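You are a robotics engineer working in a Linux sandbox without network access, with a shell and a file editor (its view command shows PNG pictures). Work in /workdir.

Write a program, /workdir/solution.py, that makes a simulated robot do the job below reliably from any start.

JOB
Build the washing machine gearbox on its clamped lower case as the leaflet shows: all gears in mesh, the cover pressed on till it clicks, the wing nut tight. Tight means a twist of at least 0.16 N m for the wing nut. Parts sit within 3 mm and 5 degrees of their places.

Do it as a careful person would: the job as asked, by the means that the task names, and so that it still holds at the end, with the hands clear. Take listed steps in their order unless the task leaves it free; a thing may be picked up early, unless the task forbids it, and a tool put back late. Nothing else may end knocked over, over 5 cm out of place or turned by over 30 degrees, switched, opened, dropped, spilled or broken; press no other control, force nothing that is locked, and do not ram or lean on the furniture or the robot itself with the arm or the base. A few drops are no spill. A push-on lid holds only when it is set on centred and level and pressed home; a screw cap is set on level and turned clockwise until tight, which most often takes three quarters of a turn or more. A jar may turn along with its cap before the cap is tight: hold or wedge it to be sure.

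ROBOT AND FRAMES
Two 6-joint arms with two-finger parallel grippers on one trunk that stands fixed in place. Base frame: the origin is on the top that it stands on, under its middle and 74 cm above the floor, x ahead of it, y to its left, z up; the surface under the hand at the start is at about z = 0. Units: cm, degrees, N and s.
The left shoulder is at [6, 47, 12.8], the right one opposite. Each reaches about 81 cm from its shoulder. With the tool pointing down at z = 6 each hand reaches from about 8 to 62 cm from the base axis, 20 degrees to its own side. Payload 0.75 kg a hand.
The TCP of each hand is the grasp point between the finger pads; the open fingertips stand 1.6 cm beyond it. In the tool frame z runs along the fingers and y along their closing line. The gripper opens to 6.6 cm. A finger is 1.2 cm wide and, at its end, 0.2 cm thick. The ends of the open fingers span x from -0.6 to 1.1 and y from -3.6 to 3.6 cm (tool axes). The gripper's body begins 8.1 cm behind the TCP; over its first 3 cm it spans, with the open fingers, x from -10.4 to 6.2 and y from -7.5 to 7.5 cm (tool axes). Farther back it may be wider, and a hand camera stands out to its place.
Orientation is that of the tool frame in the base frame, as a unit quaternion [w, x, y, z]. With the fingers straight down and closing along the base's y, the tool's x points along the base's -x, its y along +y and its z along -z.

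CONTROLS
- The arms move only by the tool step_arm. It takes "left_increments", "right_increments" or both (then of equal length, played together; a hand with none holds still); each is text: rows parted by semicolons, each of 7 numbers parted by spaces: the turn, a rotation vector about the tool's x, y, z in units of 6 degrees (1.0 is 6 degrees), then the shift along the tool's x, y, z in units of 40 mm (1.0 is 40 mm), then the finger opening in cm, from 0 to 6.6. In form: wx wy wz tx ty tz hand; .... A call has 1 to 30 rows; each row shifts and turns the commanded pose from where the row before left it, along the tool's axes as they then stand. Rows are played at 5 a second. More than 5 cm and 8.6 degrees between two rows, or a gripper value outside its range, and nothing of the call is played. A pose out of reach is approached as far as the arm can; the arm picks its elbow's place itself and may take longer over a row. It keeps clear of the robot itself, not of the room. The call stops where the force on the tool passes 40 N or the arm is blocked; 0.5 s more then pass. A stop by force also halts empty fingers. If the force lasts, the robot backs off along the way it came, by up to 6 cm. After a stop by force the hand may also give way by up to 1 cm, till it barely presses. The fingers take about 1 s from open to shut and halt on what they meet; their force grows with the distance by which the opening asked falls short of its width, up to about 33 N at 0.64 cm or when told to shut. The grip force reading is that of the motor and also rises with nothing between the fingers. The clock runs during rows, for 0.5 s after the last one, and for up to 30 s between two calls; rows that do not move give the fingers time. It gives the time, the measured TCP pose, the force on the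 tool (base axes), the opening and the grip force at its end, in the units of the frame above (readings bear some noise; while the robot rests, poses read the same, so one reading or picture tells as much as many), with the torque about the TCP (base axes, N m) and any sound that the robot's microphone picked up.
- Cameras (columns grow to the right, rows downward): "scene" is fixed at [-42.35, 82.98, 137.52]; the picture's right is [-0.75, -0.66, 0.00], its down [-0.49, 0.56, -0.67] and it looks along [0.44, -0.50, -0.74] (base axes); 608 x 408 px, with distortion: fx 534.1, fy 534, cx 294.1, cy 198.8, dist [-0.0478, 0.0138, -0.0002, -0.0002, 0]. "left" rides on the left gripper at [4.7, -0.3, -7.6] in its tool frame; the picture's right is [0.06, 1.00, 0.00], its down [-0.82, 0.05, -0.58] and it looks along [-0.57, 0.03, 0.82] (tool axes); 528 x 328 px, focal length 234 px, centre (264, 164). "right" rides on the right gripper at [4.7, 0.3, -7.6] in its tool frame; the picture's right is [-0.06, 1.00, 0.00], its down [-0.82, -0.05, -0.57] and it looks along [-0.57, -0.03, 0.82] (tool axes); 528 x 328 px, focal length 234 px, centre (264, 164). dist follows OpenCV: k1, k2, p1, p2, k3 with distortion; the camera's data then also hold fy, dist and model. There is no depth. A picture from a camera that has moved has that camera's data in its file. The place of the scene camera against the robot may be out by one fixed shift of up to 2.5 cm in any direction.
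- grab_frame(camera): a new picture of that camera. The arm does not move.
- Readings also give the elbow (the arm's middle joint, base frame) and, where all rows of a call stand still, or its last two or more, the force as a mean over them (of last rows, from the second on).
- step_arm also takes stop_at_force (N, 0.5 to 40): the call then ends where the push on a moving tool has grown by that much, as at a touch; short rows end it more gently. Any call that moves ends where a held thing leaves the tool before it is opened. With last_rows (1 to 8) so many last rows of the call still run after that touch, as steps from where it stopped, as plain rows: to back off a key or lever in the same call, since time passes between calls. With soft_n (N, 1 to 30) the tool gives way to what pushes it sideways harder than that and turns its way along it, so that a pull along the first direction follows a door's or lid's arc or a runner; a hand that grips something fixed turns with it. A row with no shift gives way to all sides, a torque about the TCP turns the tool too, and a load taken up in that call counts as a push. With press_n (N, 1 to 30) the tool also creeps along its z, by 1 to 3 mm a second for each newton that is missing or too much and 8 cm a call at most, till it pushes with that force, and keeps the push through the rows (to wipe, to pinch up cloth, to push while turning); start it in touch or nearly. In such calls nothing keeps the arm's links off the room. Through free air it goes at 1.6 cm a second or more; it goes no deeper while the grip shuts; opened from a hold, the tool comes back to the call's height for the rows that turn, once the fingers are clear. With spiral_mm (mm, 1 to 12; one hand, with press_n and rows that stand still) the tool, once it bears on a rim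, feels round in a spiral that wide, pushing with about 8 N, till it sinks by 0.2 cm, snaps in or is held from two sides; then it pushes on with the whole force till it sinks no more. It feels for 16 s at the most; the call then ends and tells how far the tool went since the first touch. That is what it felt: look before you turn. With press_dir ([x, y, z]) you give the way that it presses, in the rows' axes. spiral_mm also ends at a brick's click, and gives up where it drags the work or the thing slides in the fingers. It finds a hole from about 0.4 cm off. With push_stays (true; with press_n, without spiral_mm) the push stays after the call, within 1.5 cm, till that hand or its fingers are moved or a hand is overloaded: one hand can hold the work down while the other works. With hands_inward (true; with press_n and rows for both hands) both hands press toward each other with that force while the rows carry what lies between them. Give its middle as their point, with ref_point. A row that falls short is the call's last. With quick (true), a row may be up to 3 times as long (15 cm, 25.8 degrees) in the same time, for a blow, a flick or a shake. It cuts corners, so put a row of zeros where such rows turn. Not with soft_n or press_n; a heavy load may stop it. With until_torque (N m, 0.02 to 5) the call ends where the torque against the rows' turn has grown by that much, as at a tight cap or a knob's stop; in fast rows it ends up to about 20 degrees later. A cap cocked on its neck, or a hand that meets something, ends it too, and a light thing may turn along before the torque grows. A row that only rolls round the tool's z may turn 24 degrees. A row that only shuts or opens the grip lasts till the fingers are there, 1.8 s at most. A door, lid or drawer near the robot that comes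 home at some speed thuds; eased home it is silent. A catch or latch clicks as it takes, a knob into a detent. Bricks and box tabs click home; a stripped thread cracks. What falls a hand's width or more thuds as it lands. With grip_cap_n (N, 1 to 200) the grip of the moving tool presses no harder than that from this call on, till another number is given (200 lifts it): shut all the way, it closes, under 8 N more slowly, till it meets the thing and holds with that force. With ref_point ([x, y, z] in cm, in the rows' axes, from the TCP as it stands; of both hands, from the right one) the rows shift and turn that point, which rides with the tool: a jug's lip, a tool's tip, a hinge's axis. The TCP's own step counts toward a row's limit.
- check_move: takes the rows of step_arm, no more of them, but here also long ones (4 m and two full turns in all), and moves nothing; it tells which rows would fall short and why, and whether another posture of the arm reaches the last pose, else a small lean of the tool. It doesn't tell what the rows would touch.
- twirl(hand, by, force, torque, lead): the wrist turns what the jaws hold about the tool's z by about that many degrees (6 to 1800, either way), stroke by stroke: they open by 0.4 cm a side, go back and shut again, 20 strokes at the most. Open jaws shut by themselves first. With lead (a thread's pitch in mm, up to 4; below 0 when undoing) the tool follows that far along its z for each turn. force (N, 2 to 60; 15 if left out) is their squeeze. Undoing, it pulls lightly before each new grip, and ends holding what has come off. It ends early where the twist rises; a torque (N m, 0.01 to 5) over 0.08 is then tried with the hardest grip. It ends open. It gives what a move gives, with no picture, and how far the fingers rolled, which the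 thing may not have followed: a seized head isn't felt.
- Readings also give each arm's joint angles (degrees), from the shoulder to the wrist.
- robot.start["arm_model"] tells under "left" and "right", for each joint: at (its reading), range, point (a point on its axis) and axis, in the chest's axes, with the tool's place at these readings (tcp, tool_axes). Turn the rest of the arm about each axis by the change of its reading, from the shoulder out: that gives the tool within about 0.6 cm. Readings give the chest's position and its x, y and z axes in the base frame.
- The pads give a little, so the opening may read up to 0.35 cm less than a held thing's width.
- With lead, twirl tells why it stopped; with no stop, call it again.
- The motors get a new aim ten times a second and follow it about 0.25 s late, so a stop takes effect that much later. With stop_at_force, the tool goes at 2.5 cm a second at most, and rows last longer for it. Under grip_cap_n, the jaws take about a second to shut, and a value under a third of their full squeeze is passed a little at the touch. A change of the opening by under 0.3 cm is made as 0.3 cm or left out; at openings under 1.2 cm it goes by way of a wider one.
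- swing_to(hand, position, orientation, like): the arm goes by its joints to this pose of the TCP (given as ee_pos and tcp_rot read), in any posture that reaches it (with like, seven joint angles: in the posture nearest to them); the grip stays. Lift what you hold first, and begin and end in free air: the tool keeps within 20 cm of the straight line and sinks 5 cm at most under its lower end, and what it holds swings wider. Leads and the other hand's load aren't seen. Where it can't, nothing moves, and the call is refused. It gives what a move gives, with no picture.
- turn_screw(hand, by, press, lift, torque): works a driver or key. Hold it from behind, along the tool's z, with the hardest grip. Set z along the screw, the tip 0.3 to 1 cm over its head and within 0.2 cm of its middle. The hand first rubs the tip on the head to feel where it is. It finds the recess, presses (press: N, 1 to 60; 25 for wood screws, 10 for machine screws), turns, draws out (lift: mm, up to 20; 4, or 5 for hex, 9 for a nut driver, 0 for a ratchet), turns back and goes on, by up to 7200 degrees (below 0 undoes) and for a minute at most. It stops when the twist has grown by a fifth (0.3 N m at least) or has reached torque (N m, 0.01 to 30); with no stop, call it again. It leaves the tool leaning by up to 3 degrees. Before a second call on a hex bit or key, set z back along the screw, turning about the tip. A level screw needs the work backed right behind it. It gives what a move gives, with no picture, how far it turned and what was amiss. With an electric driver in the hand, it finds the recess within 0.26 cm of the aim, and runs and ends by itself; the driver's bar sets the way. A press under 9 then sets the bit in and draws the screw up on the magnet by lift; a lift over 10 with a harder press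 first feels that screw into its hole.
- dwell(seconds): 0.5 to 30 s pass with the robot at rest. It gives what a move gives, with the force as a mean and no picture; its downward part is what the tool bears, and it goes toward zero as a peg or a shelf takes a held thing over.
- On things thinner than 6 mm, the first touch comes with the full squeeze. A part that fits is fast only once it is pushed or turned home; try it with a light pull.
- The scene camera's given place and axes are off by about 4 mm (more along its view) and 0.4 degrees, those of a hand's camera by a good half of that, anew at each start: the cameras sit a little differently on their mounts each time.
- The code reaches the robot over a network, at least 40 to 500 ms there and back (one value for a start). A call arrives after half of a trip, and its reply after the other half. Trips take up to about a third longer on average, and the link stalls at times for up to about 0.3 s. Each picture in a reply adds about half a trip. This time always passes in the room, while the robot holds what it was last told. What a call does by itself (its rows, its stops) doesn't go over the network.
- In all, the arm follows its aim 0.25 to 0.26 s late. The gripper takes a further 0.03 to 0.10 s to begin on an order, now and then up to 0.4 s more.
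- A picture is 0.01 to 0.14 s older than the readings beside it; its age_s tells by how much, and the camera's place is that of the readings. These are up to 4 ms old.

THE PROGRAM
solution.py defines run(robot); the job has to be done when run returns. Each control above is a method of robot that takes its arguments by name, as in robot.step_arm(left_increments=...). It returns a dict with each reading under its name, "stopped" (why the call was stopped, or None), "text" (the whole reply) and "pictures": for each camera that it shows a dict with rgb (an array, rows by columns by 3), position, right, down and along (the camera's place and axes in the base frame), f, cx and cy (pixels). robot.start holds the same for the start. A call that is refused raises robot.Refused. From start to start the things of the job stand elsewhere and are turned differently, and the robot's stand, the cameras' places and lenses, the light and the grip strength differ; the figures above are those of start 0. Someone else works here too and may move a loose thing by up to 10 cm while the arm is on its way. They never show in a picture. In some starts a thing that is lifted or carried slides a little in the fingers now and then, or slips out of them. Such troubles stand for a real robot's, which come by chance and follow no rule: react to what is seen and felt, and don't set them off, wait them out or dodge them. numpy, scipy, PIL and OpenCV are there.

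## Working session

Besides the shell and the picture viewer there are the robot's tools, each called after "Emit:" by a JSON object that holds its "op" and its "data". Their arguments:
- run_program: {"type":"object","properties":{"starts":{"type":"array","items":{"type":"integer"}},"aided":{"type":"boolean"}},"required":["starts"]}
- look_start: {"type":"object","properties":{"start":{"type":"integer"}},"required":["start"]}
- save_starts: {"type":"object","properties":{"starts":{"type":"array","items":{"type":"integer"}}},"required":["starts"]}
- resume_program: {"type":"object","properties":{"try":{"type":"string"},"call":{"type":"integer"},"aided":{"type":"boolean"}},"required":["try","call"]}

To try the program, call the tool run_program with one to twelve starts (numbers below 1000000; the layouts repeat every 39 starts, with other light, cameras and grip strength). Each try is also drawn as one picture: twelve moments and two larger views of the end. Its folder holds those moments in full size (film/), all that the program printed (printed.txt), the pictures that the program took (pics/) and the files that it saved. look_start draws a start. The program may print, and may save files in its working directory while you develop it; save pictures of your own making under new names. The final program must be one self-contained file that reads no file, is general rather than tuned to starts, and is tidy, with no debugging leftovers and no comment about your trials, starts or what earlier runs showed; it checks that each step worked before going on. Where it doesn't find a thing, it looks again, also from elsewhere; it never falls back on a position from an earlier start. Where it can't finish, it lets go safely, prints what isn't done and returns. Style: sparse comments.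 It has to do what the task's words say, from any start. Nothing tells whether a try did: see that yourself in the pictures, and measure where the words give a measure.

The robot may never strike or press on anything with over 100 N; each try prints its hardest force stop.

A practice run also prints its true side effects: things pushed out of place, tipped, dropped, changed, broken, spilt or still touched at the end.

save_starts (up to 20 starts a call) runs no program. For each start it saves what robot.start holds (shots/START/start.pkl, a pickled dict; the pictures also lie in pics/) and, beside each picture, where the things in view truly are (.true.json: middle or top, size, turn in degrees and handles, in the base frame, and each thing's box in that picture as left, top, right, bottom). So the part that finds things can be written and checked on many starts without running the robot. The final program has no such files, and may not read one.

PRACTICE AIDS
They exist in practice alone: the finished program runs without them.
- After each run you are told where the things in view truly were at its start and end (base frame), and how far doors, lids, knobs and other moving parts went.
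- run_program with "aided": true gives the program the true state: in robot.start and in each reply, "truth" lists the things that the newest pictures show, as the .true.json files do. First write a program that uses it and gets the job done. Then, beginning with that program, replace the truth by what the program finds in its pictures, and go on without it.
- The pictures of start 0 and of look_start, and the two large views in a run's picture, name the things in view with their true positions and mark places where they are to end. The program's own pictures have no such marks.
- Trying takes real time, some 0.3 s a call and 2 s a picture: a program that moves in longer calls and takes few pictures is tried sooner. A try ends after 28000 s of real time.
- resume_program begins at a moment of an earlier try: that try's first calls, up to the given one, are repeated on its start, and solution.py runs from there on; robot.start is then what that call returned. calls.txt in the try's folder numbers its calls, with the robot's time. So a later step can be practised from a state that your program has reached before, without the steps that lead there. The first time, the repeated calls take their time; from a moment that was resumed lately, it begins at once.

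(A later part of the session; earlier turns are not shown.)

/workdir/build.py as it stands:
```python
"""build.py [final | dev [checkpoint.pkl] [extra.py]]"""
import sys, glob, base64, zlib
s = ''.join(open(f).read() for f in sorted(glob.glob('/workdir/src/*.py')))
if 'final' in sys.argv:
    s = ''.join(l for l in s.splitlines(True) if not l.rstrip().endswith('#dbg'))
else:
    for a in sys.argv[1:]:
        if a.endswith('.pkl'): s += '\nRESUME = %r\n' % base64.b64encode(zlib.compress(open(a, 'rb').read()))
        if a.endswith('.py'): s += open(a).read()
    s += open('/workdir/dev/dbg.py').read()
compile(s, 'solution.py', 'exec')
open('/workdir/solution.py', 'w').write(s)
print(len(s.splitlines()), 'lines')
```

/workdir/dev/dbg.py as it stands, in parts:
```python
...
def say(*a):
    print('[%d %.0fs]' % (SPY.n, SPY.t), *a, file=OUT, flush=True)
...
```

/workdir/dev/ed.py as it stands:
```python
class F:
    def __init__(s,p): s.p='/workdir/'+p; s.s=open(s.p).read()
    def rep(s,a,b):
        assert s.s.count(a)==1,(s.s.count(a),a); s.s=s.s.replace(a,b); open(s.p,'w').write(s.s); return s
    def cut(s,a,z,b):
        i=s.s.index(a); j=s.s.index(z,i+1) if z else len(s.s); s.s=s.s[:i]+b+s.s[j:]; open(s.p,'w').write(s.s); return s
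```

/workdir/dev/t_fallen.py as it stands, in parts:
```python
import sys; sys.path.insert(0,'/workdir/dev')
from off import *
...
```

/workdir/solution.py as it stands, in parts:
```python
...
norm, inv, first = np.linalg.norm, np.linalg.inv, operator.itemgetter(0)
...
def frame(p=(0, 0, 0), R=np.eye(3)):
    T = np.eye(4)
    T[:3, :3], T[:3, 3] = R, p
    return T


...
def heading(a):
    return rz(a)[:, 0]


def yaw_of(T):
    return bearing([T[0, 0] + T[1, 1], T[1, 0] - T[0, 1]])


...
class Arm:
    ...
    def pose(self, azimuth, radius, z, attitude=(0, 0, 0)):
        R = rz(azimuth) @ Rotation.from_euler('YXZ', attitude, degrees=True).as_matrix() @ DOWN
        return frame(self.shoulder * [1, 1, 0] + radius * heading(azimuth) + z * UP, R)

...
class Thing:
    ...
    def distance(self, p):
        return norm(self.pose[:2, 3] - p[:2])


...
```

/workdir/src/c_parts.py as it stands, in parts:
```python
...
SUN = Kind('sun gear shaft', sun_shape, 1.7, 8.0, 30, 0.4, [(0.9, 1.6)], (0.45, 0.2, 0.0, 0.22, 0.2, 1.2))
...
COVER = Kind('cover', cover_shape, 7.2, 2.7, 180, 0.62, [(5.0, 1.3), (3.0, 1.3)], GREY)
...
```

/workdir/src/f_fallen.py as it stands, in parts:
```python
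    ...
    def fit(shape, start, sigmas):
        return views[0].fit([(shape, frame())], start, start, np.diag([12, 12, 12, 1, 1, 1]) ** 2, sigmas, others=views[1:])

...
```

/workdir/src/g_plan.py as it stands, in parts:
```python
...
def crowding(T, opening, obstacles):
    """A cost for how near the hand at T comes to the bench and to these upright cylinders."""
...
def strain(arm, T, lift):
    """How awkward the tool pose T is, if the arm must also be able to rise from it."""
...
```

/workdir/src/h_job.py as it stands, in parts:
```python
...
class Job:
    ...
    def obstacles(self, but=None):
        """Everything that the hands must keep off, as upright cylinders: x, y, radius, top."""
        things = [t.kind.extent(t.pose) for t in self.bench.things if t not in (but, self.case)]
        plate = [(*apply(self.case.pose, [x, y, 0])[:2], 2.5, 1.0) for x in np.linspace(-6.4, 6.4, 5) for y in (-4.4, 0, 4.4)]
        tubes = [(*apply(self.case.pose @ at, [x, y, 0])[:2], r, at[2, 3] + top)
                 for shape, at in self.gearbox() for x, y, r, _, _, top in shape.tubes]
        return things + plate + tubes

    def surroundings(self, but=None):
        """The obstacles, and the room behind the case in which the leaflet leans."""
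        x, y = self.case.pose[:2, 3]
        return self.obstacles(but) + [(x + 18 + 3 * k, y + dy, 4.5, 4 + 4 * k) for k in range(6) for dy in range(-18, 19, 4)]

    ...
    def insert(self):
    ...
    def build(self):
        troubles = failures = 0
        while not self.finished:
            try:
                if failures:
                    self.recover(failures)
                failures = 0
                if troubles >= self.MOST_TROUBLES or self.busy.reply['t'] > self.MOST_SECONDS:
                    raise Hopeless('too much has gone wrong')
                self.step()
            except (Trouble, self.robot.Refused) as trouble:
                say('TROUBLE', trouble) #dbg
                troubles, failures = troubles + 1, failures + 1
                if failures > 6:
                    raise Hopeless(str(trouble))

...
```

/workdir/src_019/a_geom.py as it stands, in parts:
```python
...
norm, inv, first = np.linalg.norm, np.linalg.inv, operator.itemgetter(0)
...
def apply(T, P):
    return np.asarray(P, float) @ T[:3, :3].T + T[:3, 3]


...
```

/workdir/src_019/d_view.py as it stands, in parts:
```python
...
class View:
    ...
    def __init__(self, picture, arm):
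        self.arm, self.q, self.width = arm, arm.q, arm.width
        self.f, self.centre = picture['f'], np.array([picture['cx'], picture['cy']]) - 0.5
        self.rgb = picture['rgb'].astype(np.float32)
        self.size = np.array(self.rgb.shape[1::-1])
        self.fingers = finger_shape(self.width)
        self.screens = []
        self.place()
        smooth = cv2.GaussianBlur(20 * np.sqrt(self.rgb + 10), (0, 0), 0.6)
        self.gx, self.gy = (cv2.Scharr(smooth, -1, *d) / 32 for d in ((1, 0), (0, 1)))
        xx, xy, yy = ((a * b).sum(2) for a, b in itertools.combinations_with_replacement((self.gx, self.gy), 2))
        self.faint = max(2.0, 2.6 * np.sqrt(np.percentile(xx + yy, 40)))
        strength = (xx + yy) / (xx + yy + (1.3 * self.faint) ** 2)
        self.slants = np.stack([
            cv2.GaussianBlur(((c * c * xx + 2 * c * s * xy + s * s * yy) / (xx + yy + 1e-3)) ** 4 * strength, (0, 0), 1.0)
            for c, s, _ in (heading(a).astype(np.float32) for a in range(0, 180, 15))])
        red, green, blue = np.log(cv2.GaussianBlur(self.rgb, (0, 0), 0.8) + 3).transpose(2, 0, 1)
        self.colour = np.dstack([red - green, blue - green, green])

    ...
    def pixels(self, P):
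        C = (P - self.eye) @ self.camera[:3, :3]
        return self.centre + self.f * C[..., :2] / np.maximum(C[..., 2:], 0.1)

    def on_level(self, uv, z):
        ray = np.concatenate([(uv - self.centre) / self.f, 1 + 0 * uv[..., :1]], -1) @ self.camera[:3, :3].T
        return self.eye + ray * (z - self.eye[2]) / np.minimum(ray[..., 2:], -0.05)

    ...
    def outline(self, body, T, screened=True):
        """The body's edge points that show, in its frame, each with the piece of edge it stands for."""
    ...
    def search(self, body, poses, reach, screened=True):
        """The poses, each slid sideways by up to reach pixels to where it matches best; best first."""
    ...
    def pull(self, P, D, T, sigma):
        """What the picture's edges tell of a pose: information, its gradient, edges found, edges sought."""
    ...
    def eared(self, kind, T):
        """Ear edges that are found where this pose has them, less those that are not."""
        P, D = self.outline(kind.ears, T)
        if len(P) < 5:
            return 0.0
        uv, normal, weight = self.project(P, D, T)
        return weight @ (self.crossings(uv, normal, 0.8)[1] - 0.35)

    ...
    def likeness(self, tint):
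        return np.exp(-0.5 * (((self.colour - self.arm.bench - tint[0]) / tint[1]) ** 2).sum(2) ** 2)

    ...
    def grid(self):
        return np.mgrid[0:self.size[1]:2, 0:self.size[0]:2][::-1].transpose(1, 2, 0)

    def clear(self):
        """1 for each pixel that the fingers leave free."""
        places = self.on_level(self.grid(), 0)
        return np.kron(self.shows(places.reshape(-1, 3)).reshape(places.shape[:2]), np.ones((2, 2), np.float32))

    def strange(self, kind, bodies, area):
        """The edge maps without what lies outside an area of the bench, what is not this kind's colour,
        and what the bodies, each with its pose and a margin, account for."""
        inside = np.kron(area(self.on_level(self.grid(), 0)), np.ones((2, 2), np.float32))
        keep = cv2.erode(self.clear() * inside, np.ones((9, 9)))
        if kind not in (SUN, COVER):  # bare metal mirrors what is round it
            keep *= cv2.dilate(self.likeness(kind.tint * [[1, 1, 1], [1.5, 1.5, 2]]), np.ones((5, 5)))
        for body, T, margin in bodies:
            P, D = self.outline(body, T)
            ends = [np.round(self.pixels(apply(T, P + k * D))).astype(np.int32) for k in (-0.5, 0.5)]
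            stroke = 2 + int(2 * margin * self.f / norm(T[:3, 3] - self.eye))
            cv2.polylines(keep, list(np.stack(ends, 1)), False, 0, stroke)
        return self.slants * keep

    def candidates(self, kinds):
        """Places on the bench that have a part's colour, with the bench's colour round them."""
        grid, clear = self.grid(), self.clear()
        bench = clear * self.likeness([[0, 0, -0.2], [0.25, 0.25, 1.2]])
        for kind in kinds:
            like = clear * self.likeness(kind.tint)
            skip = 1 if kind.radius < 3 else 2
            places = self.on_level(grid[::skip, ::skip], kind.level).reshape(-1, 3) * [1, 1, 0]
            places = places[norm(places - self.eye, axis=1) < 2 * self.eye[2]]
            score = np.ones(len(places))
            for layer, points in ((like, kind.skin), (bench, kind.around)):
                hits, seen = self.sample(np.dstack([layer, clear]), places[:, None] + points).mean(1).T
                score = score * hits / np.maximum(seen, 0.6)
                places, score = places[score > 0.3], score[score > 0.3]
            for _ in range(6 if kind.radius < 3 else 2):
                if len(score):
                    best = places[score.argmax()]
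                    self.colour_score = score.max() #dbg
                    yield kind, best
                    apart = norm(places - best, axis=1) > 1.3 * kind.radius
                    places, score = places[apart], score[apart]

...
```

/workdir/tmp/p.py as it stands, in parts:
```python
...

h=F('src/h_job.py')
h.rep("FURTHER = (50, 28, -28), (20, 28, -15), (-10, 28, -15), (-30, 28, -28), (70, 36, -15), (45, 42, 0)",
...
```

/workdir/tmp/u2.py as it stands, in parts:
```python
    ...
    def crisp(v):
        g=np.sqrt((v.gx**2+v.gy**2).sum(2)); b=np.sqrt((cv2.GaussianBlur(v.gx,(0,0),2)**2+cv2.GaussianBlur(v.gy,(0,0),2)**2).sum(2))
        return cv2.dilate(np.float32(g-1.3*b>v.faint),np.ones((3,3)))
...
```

View /workdir/tmp/a.png

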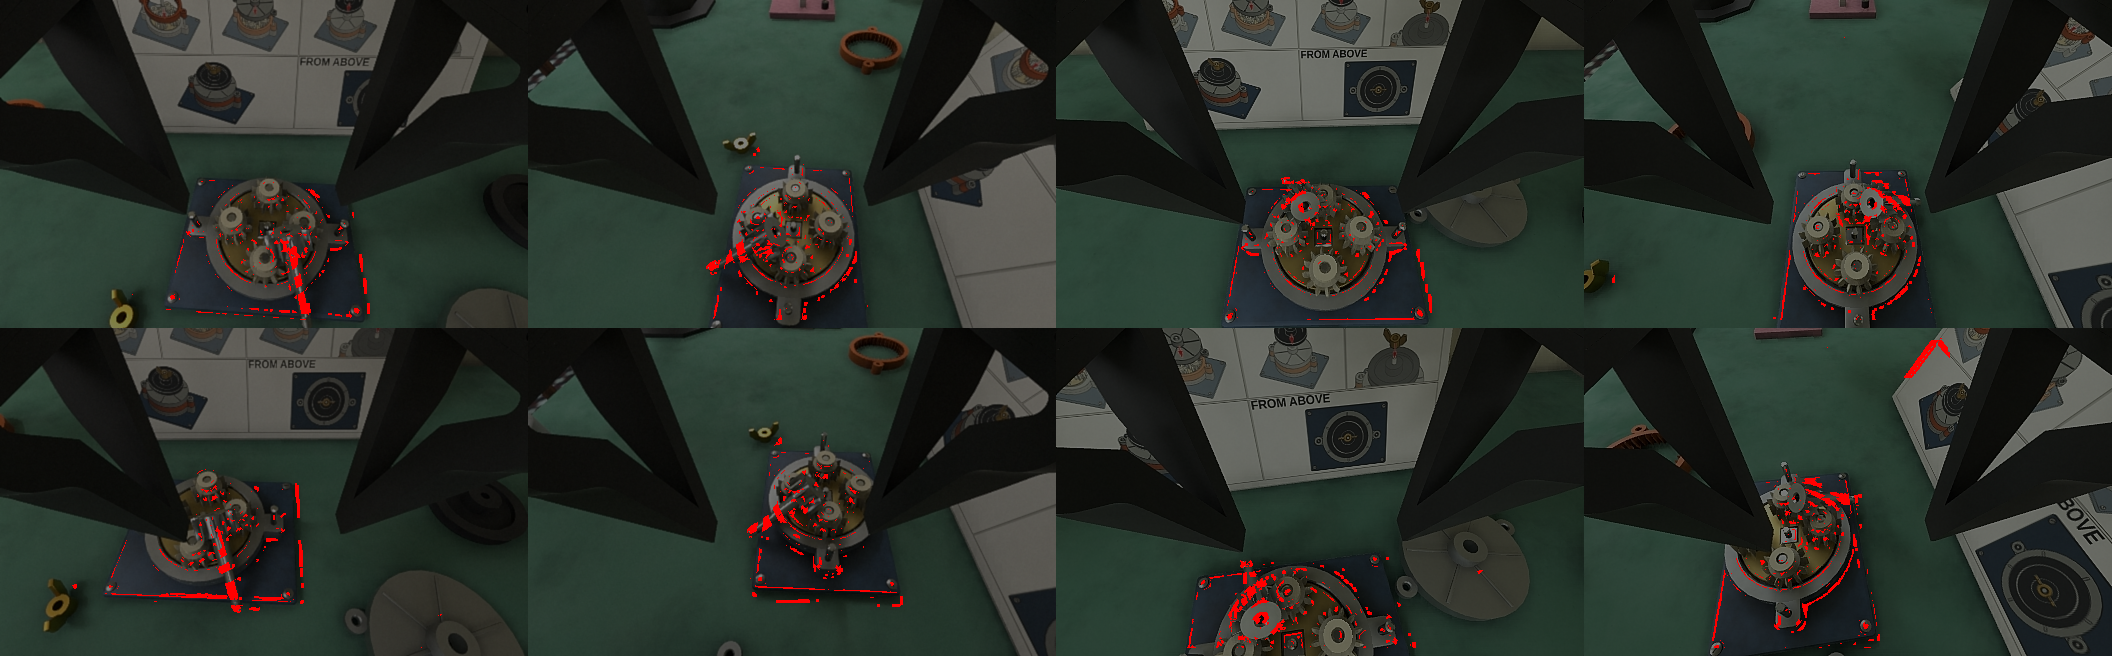

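```bash
cd /workdir; python3 - <<'E'
import sys; sys.path.insert(0,'/workdir/dev')
from ed import F
F('src/d_view.py').cut("    def strange(self, kind, bodies, area):","    def candidates",'''    def crisp(self):
        """1 at edges that are too sharp to be a shadow's."""
        fine = np.dstack([self.gx, self.gy])
        excess = norm(fine, axis=2) - 1.3 * norm(cv2.GaussianBlur(fine, (0, 0), 2), axis=2)
        return cv2.dilate(np.float32(excess > self.faint), np.ones((3, 3)))

    def strange(self, kind, bodies, area):
        """The edge maps without what lies outside an area of the bench, what is not this kind's colour,
        and what the bodies, each with its pose and a margin, account for."""
        inside = np.kron(area(self.on_level(self.grid(), 0)), np.ones((2, 2), np.float32))
        keep = cv2.erode(self.clear() * inside, np.ones((9, 9)))
        if kind in (SUN, COVER):  # bare metal mirrors what is round it
            keep *= self.crisp()
        else:
            keep *= cv2.dilate(self.likeness(kind.tint * [[1, 1, 1], [1.5, 1.5, 2]]), np.ones((5, 5)))
        unknown = np.ones_like(keep)
        for body, T, margin in bodies:
            P, D = self.outline(body, T)
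            ends = [np.round(self.pixels(apply(T, P + k * D))).astype(np.int32) for k in (-0.5, 0.5)]
            stroke = 2 + int(2 * margin * self.f / norm(T[:3, 3] - self.eye))
            cv2.polylines(unknown, list(np.stack(ends, 1)), False, 0.39 if kind is SUN else 0, stroke)
        return self.slants * keep * unknown

''')
E
cat > tmp/ls.py <<'E'
import re,glob,sys,numpy as np,os
for f in sorted(glob.glob('/workdir/runs/01[789]_*/say.txt')):
    kind=None; k=0
    for l in open(f):
        m=re.search('checkpoint (.*)',l)
        if m: kind=m[1]
        if 'dropped' in l: k=0
        m=re.search(r'\[(\d+) .*examine \[.*?\] ([-\d.]+) \[.*?\] \{T \[(.*?)\].*tilt ([\d.]+)/([\d.]+)',l)
        if m and kind.split()[0] in sys.argv[1:]:
            k+=1; ok=np.linalg.norm([float(x) for x in m[3].split()])<1.5 and abs(float(m[4])-float(m[5]))<15
            run=f.split('/')[-2]
            if (ok or k<=2) and os.path.exists(f'/workdir/runs/{run}/sample_{m[1]}.pkl'): print(f'{run}:{m[1]}')
E
python3 tmp/ls.py sun cover | wc -l; OMP_NUM_THREADS=1 timeout 570 python3 dev/t_fallen.py $(python3 tmp/ls.py sun cover | head -26)
```

```text
27
0 start14:279 sun gear  41s | OK s0.54 n0.18 d0.5 t1/0 
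1 start14:285 sun gear  35s | OK s0.53 n0.20 d0.4 t0/0 
2 start14:1312 sun gear  21s | OK s0.58 n0.20 d0.5 t0/0 
3 start14:1424 cover 29s | OK s0.83 n0.14 d0.5 t1/0 
4 start16:242 sun gear  41s | -- s0.42 n0.17 d1.4 t128/129 | OK s0.41 n0.16 d0.9 t118/129 
5 start16:248 sun gear  42s | OK s0.53 n0.18 d0.8 t126/129 
6 start16:1984 sun gear  8s | -- s0.39 n0.16 d1.2 t111/129 
7 start16:2115 sun gear  18s | OK s0.61 n0.20 d0.4 t129/129 
8 start16:3738 sun gear  14s | -- s0.46 n0.13 d2.6 t101/129 
9 start17:355 sun gear  36s | OK s0.64 n0.21 d0.2 t129/130 
10 start17:361 sun gear  31s | -- s0.43 n0.14 d8.6 t78/130 
11 start17:1508 sun gear  21s | OK s0.65 n0.25 d0.3 t129/130 
12 start3:292 sun gear  0s 
13 start3:298 sun gear  36s | OK s0.53 n0.29 d0.4 t101/102 
14 start3:304 sun gear  36s | OK s0.53 n0.29 d0.5 t103/102 
15 start3:487 cover 23s | OK s0.88 n0.53 d0.5 t5/6 
16 start5:291 sun gear  39s | OK s0.63 n0.20 d0.2 t0/0 
17 start5:297 sun gear  37s | OK s0.61 n0.21 d0.1 t0/0 
18 start7:309 sun gear  35s | OK s0.72 n0.24 d0.6 t77/77 
19 start7:315 sun gear  32s | -- s0.42 n0.13 d9.5 t89/77 
20 start7:345 sun gear  43s | OK s0.75 n0.29 d0.5 t77/77 
21 start7:394 sun gear  25s | -- s0.39 n0.13 d15.1 t96/102 
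22 start7:400 sun gear  39s | OK s0.73 n0.41 d0.6 t101/102 
23 start7:406 sun gear  35s | OK s0.72 n0.45 d0.7 t102/102 
24 start7:598 cover 20s 
25 start7:604 cover 22s | OK s0.91 n0.53 d0.8 t5/5 
```

```bash
cd /workdir; python3 - <<'E'
import sys; sys.path.insert(0,'/workdir/dev')
from ed import F
F('src/h_job.py').rep("""                say('TROUBLE', trouble) #dbg
""","""                say('TROUBLE', trouble) #dbg
                print('Trouble:', trouble)
""")
E
python3 build.py final; awk 'length>120{print FILENAME":"FNR": "$0}' src/*.py | grep -v '#dbg'; grep -n -E "say\(|note\(|dbg|truth|checkpoint|sample\(self, k" solution.py; python3 -m pyflakes solution.py 2>&1 | head; python3 - <<'E'
import re
s=open('/workdir/solution.py').read()
for n in set(re.findall(r'def (\w+)',s))|set(re.findall(r'self\.(\w+)',s))|set(re.findall(r'\b([A-Z_]{3,})\b',s)):
    if len(re.findall(r'\b%s\b'%n,s))<2: print('unused',n)
E
```

```text
1937 lines
src/d_view.py:33:             cv2.GaussianBlur(((c * c * xx + 2 * c * s * xy + s * s * yy) / (xx + yy + 1e-3)) ** 4 * strength, (0, 0), 1.0)
src/d_view.py:139:             information, gradient, found, sought = map(sum, zip(*(view.pull(P, D, T, sigma) for view, P, D in outlines)))
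src/d_view.py:182:             return fit.score + 0.02 * self.eared(kind, fit.pose) - 0.06 * (abs(yaw_of(inv(T) @ fit.pose)) > 5 + spread[2])
src/f_fallen.py:47:         return views[0].fit([(shape, frame())], start, start, np.diag([12, 12, 12, 1, 1, 1]) ** 2, sigmas, others=views[1:])
src/g_plan.py:111:                 cost += ease + strain(arm, T @ grip.pose, kind.height + 3) + 5 * (tilt > 45) * (1 + R[:, 2] @ heading(outward))
src/h_job.py:87:             if t.kind in wanted and all(k.distance(t.pose[:3, 3]) > 0.6 * (k.kind.radius + t.kind.radius) for k in kept):
src/h_job.py:276:         plate = [(*apply(self.case.pose, [x, y, 0])[:2], 2.5, 1.0) for x in np.linspace(-6.4, 6.4, 5) for y in (-4.4, 0, 4.4)]
src/h_job.py:284:         return self.obstacles(but) + [(x + 18 + 3 * k, y + dy, 4.5, 4 + 4 * k) for k in range(6) for dy in range(-18, 19, 4)]
src/h_job.py:376:         spare = min((2, 1.5, 1), key=lambda spare: crowding(tool, grip.width + spare, self.surroundings(thing)) - 2 * spare)
python3.13: No module named pyflakes
unused INTER_CUBIC
```

```bash
cd /workdir; python3 - <<'E'
import sys; sys.path.insert(0,'/workdir/dev')
from ed import F
F('src/d_view.py').rep('''        self.slants = np.stack([
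            cv2.GaussianBlur(((c * c * xx + 2 * c * s * xy + s * s * yy) / (xx + yy + 1e-3)) ** 4 * strength, (0, 0), 1.0)
            for c, s, _ in (heading(a).astype(np.float32) for a in range(0, 180, 15))])
''','''        shares = ((c * c * xx + 2 * c * s * xy + s * s * yy) / (xx + yy + 1e-3)
                  for c, s, _ in (heading(a).astype(np.float32) for a in range(0, 180, 15)))
        self.slants = np.stack([cv2.GaussianBlur(share ** 4 * strength, (0, 0), 1.0) for share in shares])
''').rep('''            information, gradient, found, sought = map(sum, zip(*(view.pull(P, D, T, sigma) for view, P, D in outlines)))
''','''            pulls = [view.pull(P, D, T, sigma) for view, P, D in outlines]
            information, gradient, found, sought = map(sum, zip(*pulls))
''').rep('''            return fit.score + 0.02 * self.eared(kind, fit.pose) - 0.06 * (abs(yaw_of(inv(T) @ fit.pose)) > 5 + spread[2])
''','''            unexpected = abs(yaw_of(inv(T) @ fit.pose)) > 5 + spread[2]
            return fit.score + 0.02 * self.eared(kind, fit.pose) - 0.06 * unexpected
''')
F('src/f_fallen.py').rep('''        return views[0].fit([(shape, frame())], start, start, np.diag([12, 12, 12, 1, 1, 1]) ** 2, sigmas, others=views[1:])
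''','''        loose = np.diag([12, 12, 12, 1, 1, 1]) ** 2
        return views[0].fit([(shape, frame())], start, start, loose, sigmas, others=views[1:])
''')
F('src/g_plan.py').rep('''                cost += ease + strain(arm, T @ grip.pose, kind.height + 3) + 5 * (tilt > 45) * (1 + R[:, 2] @ heading(outward))
''','''                cost += ease + strain(arm, T @ grip.pose, kind.height + 3)
                cost += 5 * (tilt > 45) * (1 + R[:, 2] @ heading(outward))
''')
F('src/h_job.py').rep('''            if t.kind in wanted and all(k.distance(t.pose[:3, 3]) > 0.6 * (k.kind.radius + t.kind.radius) for k in kept):
''','''            apart = all(k.distance(t.pose[:3, 3]) > 0.6 * (k.kind.radius + t.kind.radius) for k in kept)
            if t.kind in wanted and apart:
''').rep('''2.5, 1.0) for x in np.linspace(-6.4, 6.4, 5) for y in (-4.4, 0, 4.4)]''','''2.5, 1.0)
                 for x in np.linspace(-6.4, 6.4, 5) for y in (-4.4, 0, 4.4)]''').rep('''        return self.obstacles(but) + [(x + 18 + 3 * k, y + dy, 4.5, 4 + 4 * k) for k in range(6) for dy in range(-18, 19, 4)]
''','''        leaflet = [(x + 18 + 3 * k, y + dy, 4.5, 4 + 4 * k) for k in range(6) for dy in range(-18, 19, 4)]
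        return self.obstacles(but) + leaflet
''').rep('''        spare = min((2, 1.5, 1), key=lambda spare: crowding(tool, grip.width + spare, self.surroundings(thing)) - 2 * spare)
''','''        spare = min((2, 1.5, 1), key=lambda s: crowding(tool, grip.width + s, self.surroundings(thing)) - 2 * s)
''')
E
python3 build.py final; awk 'length>120' solution.py | wc -l
```

```text
1944 lines
0
```

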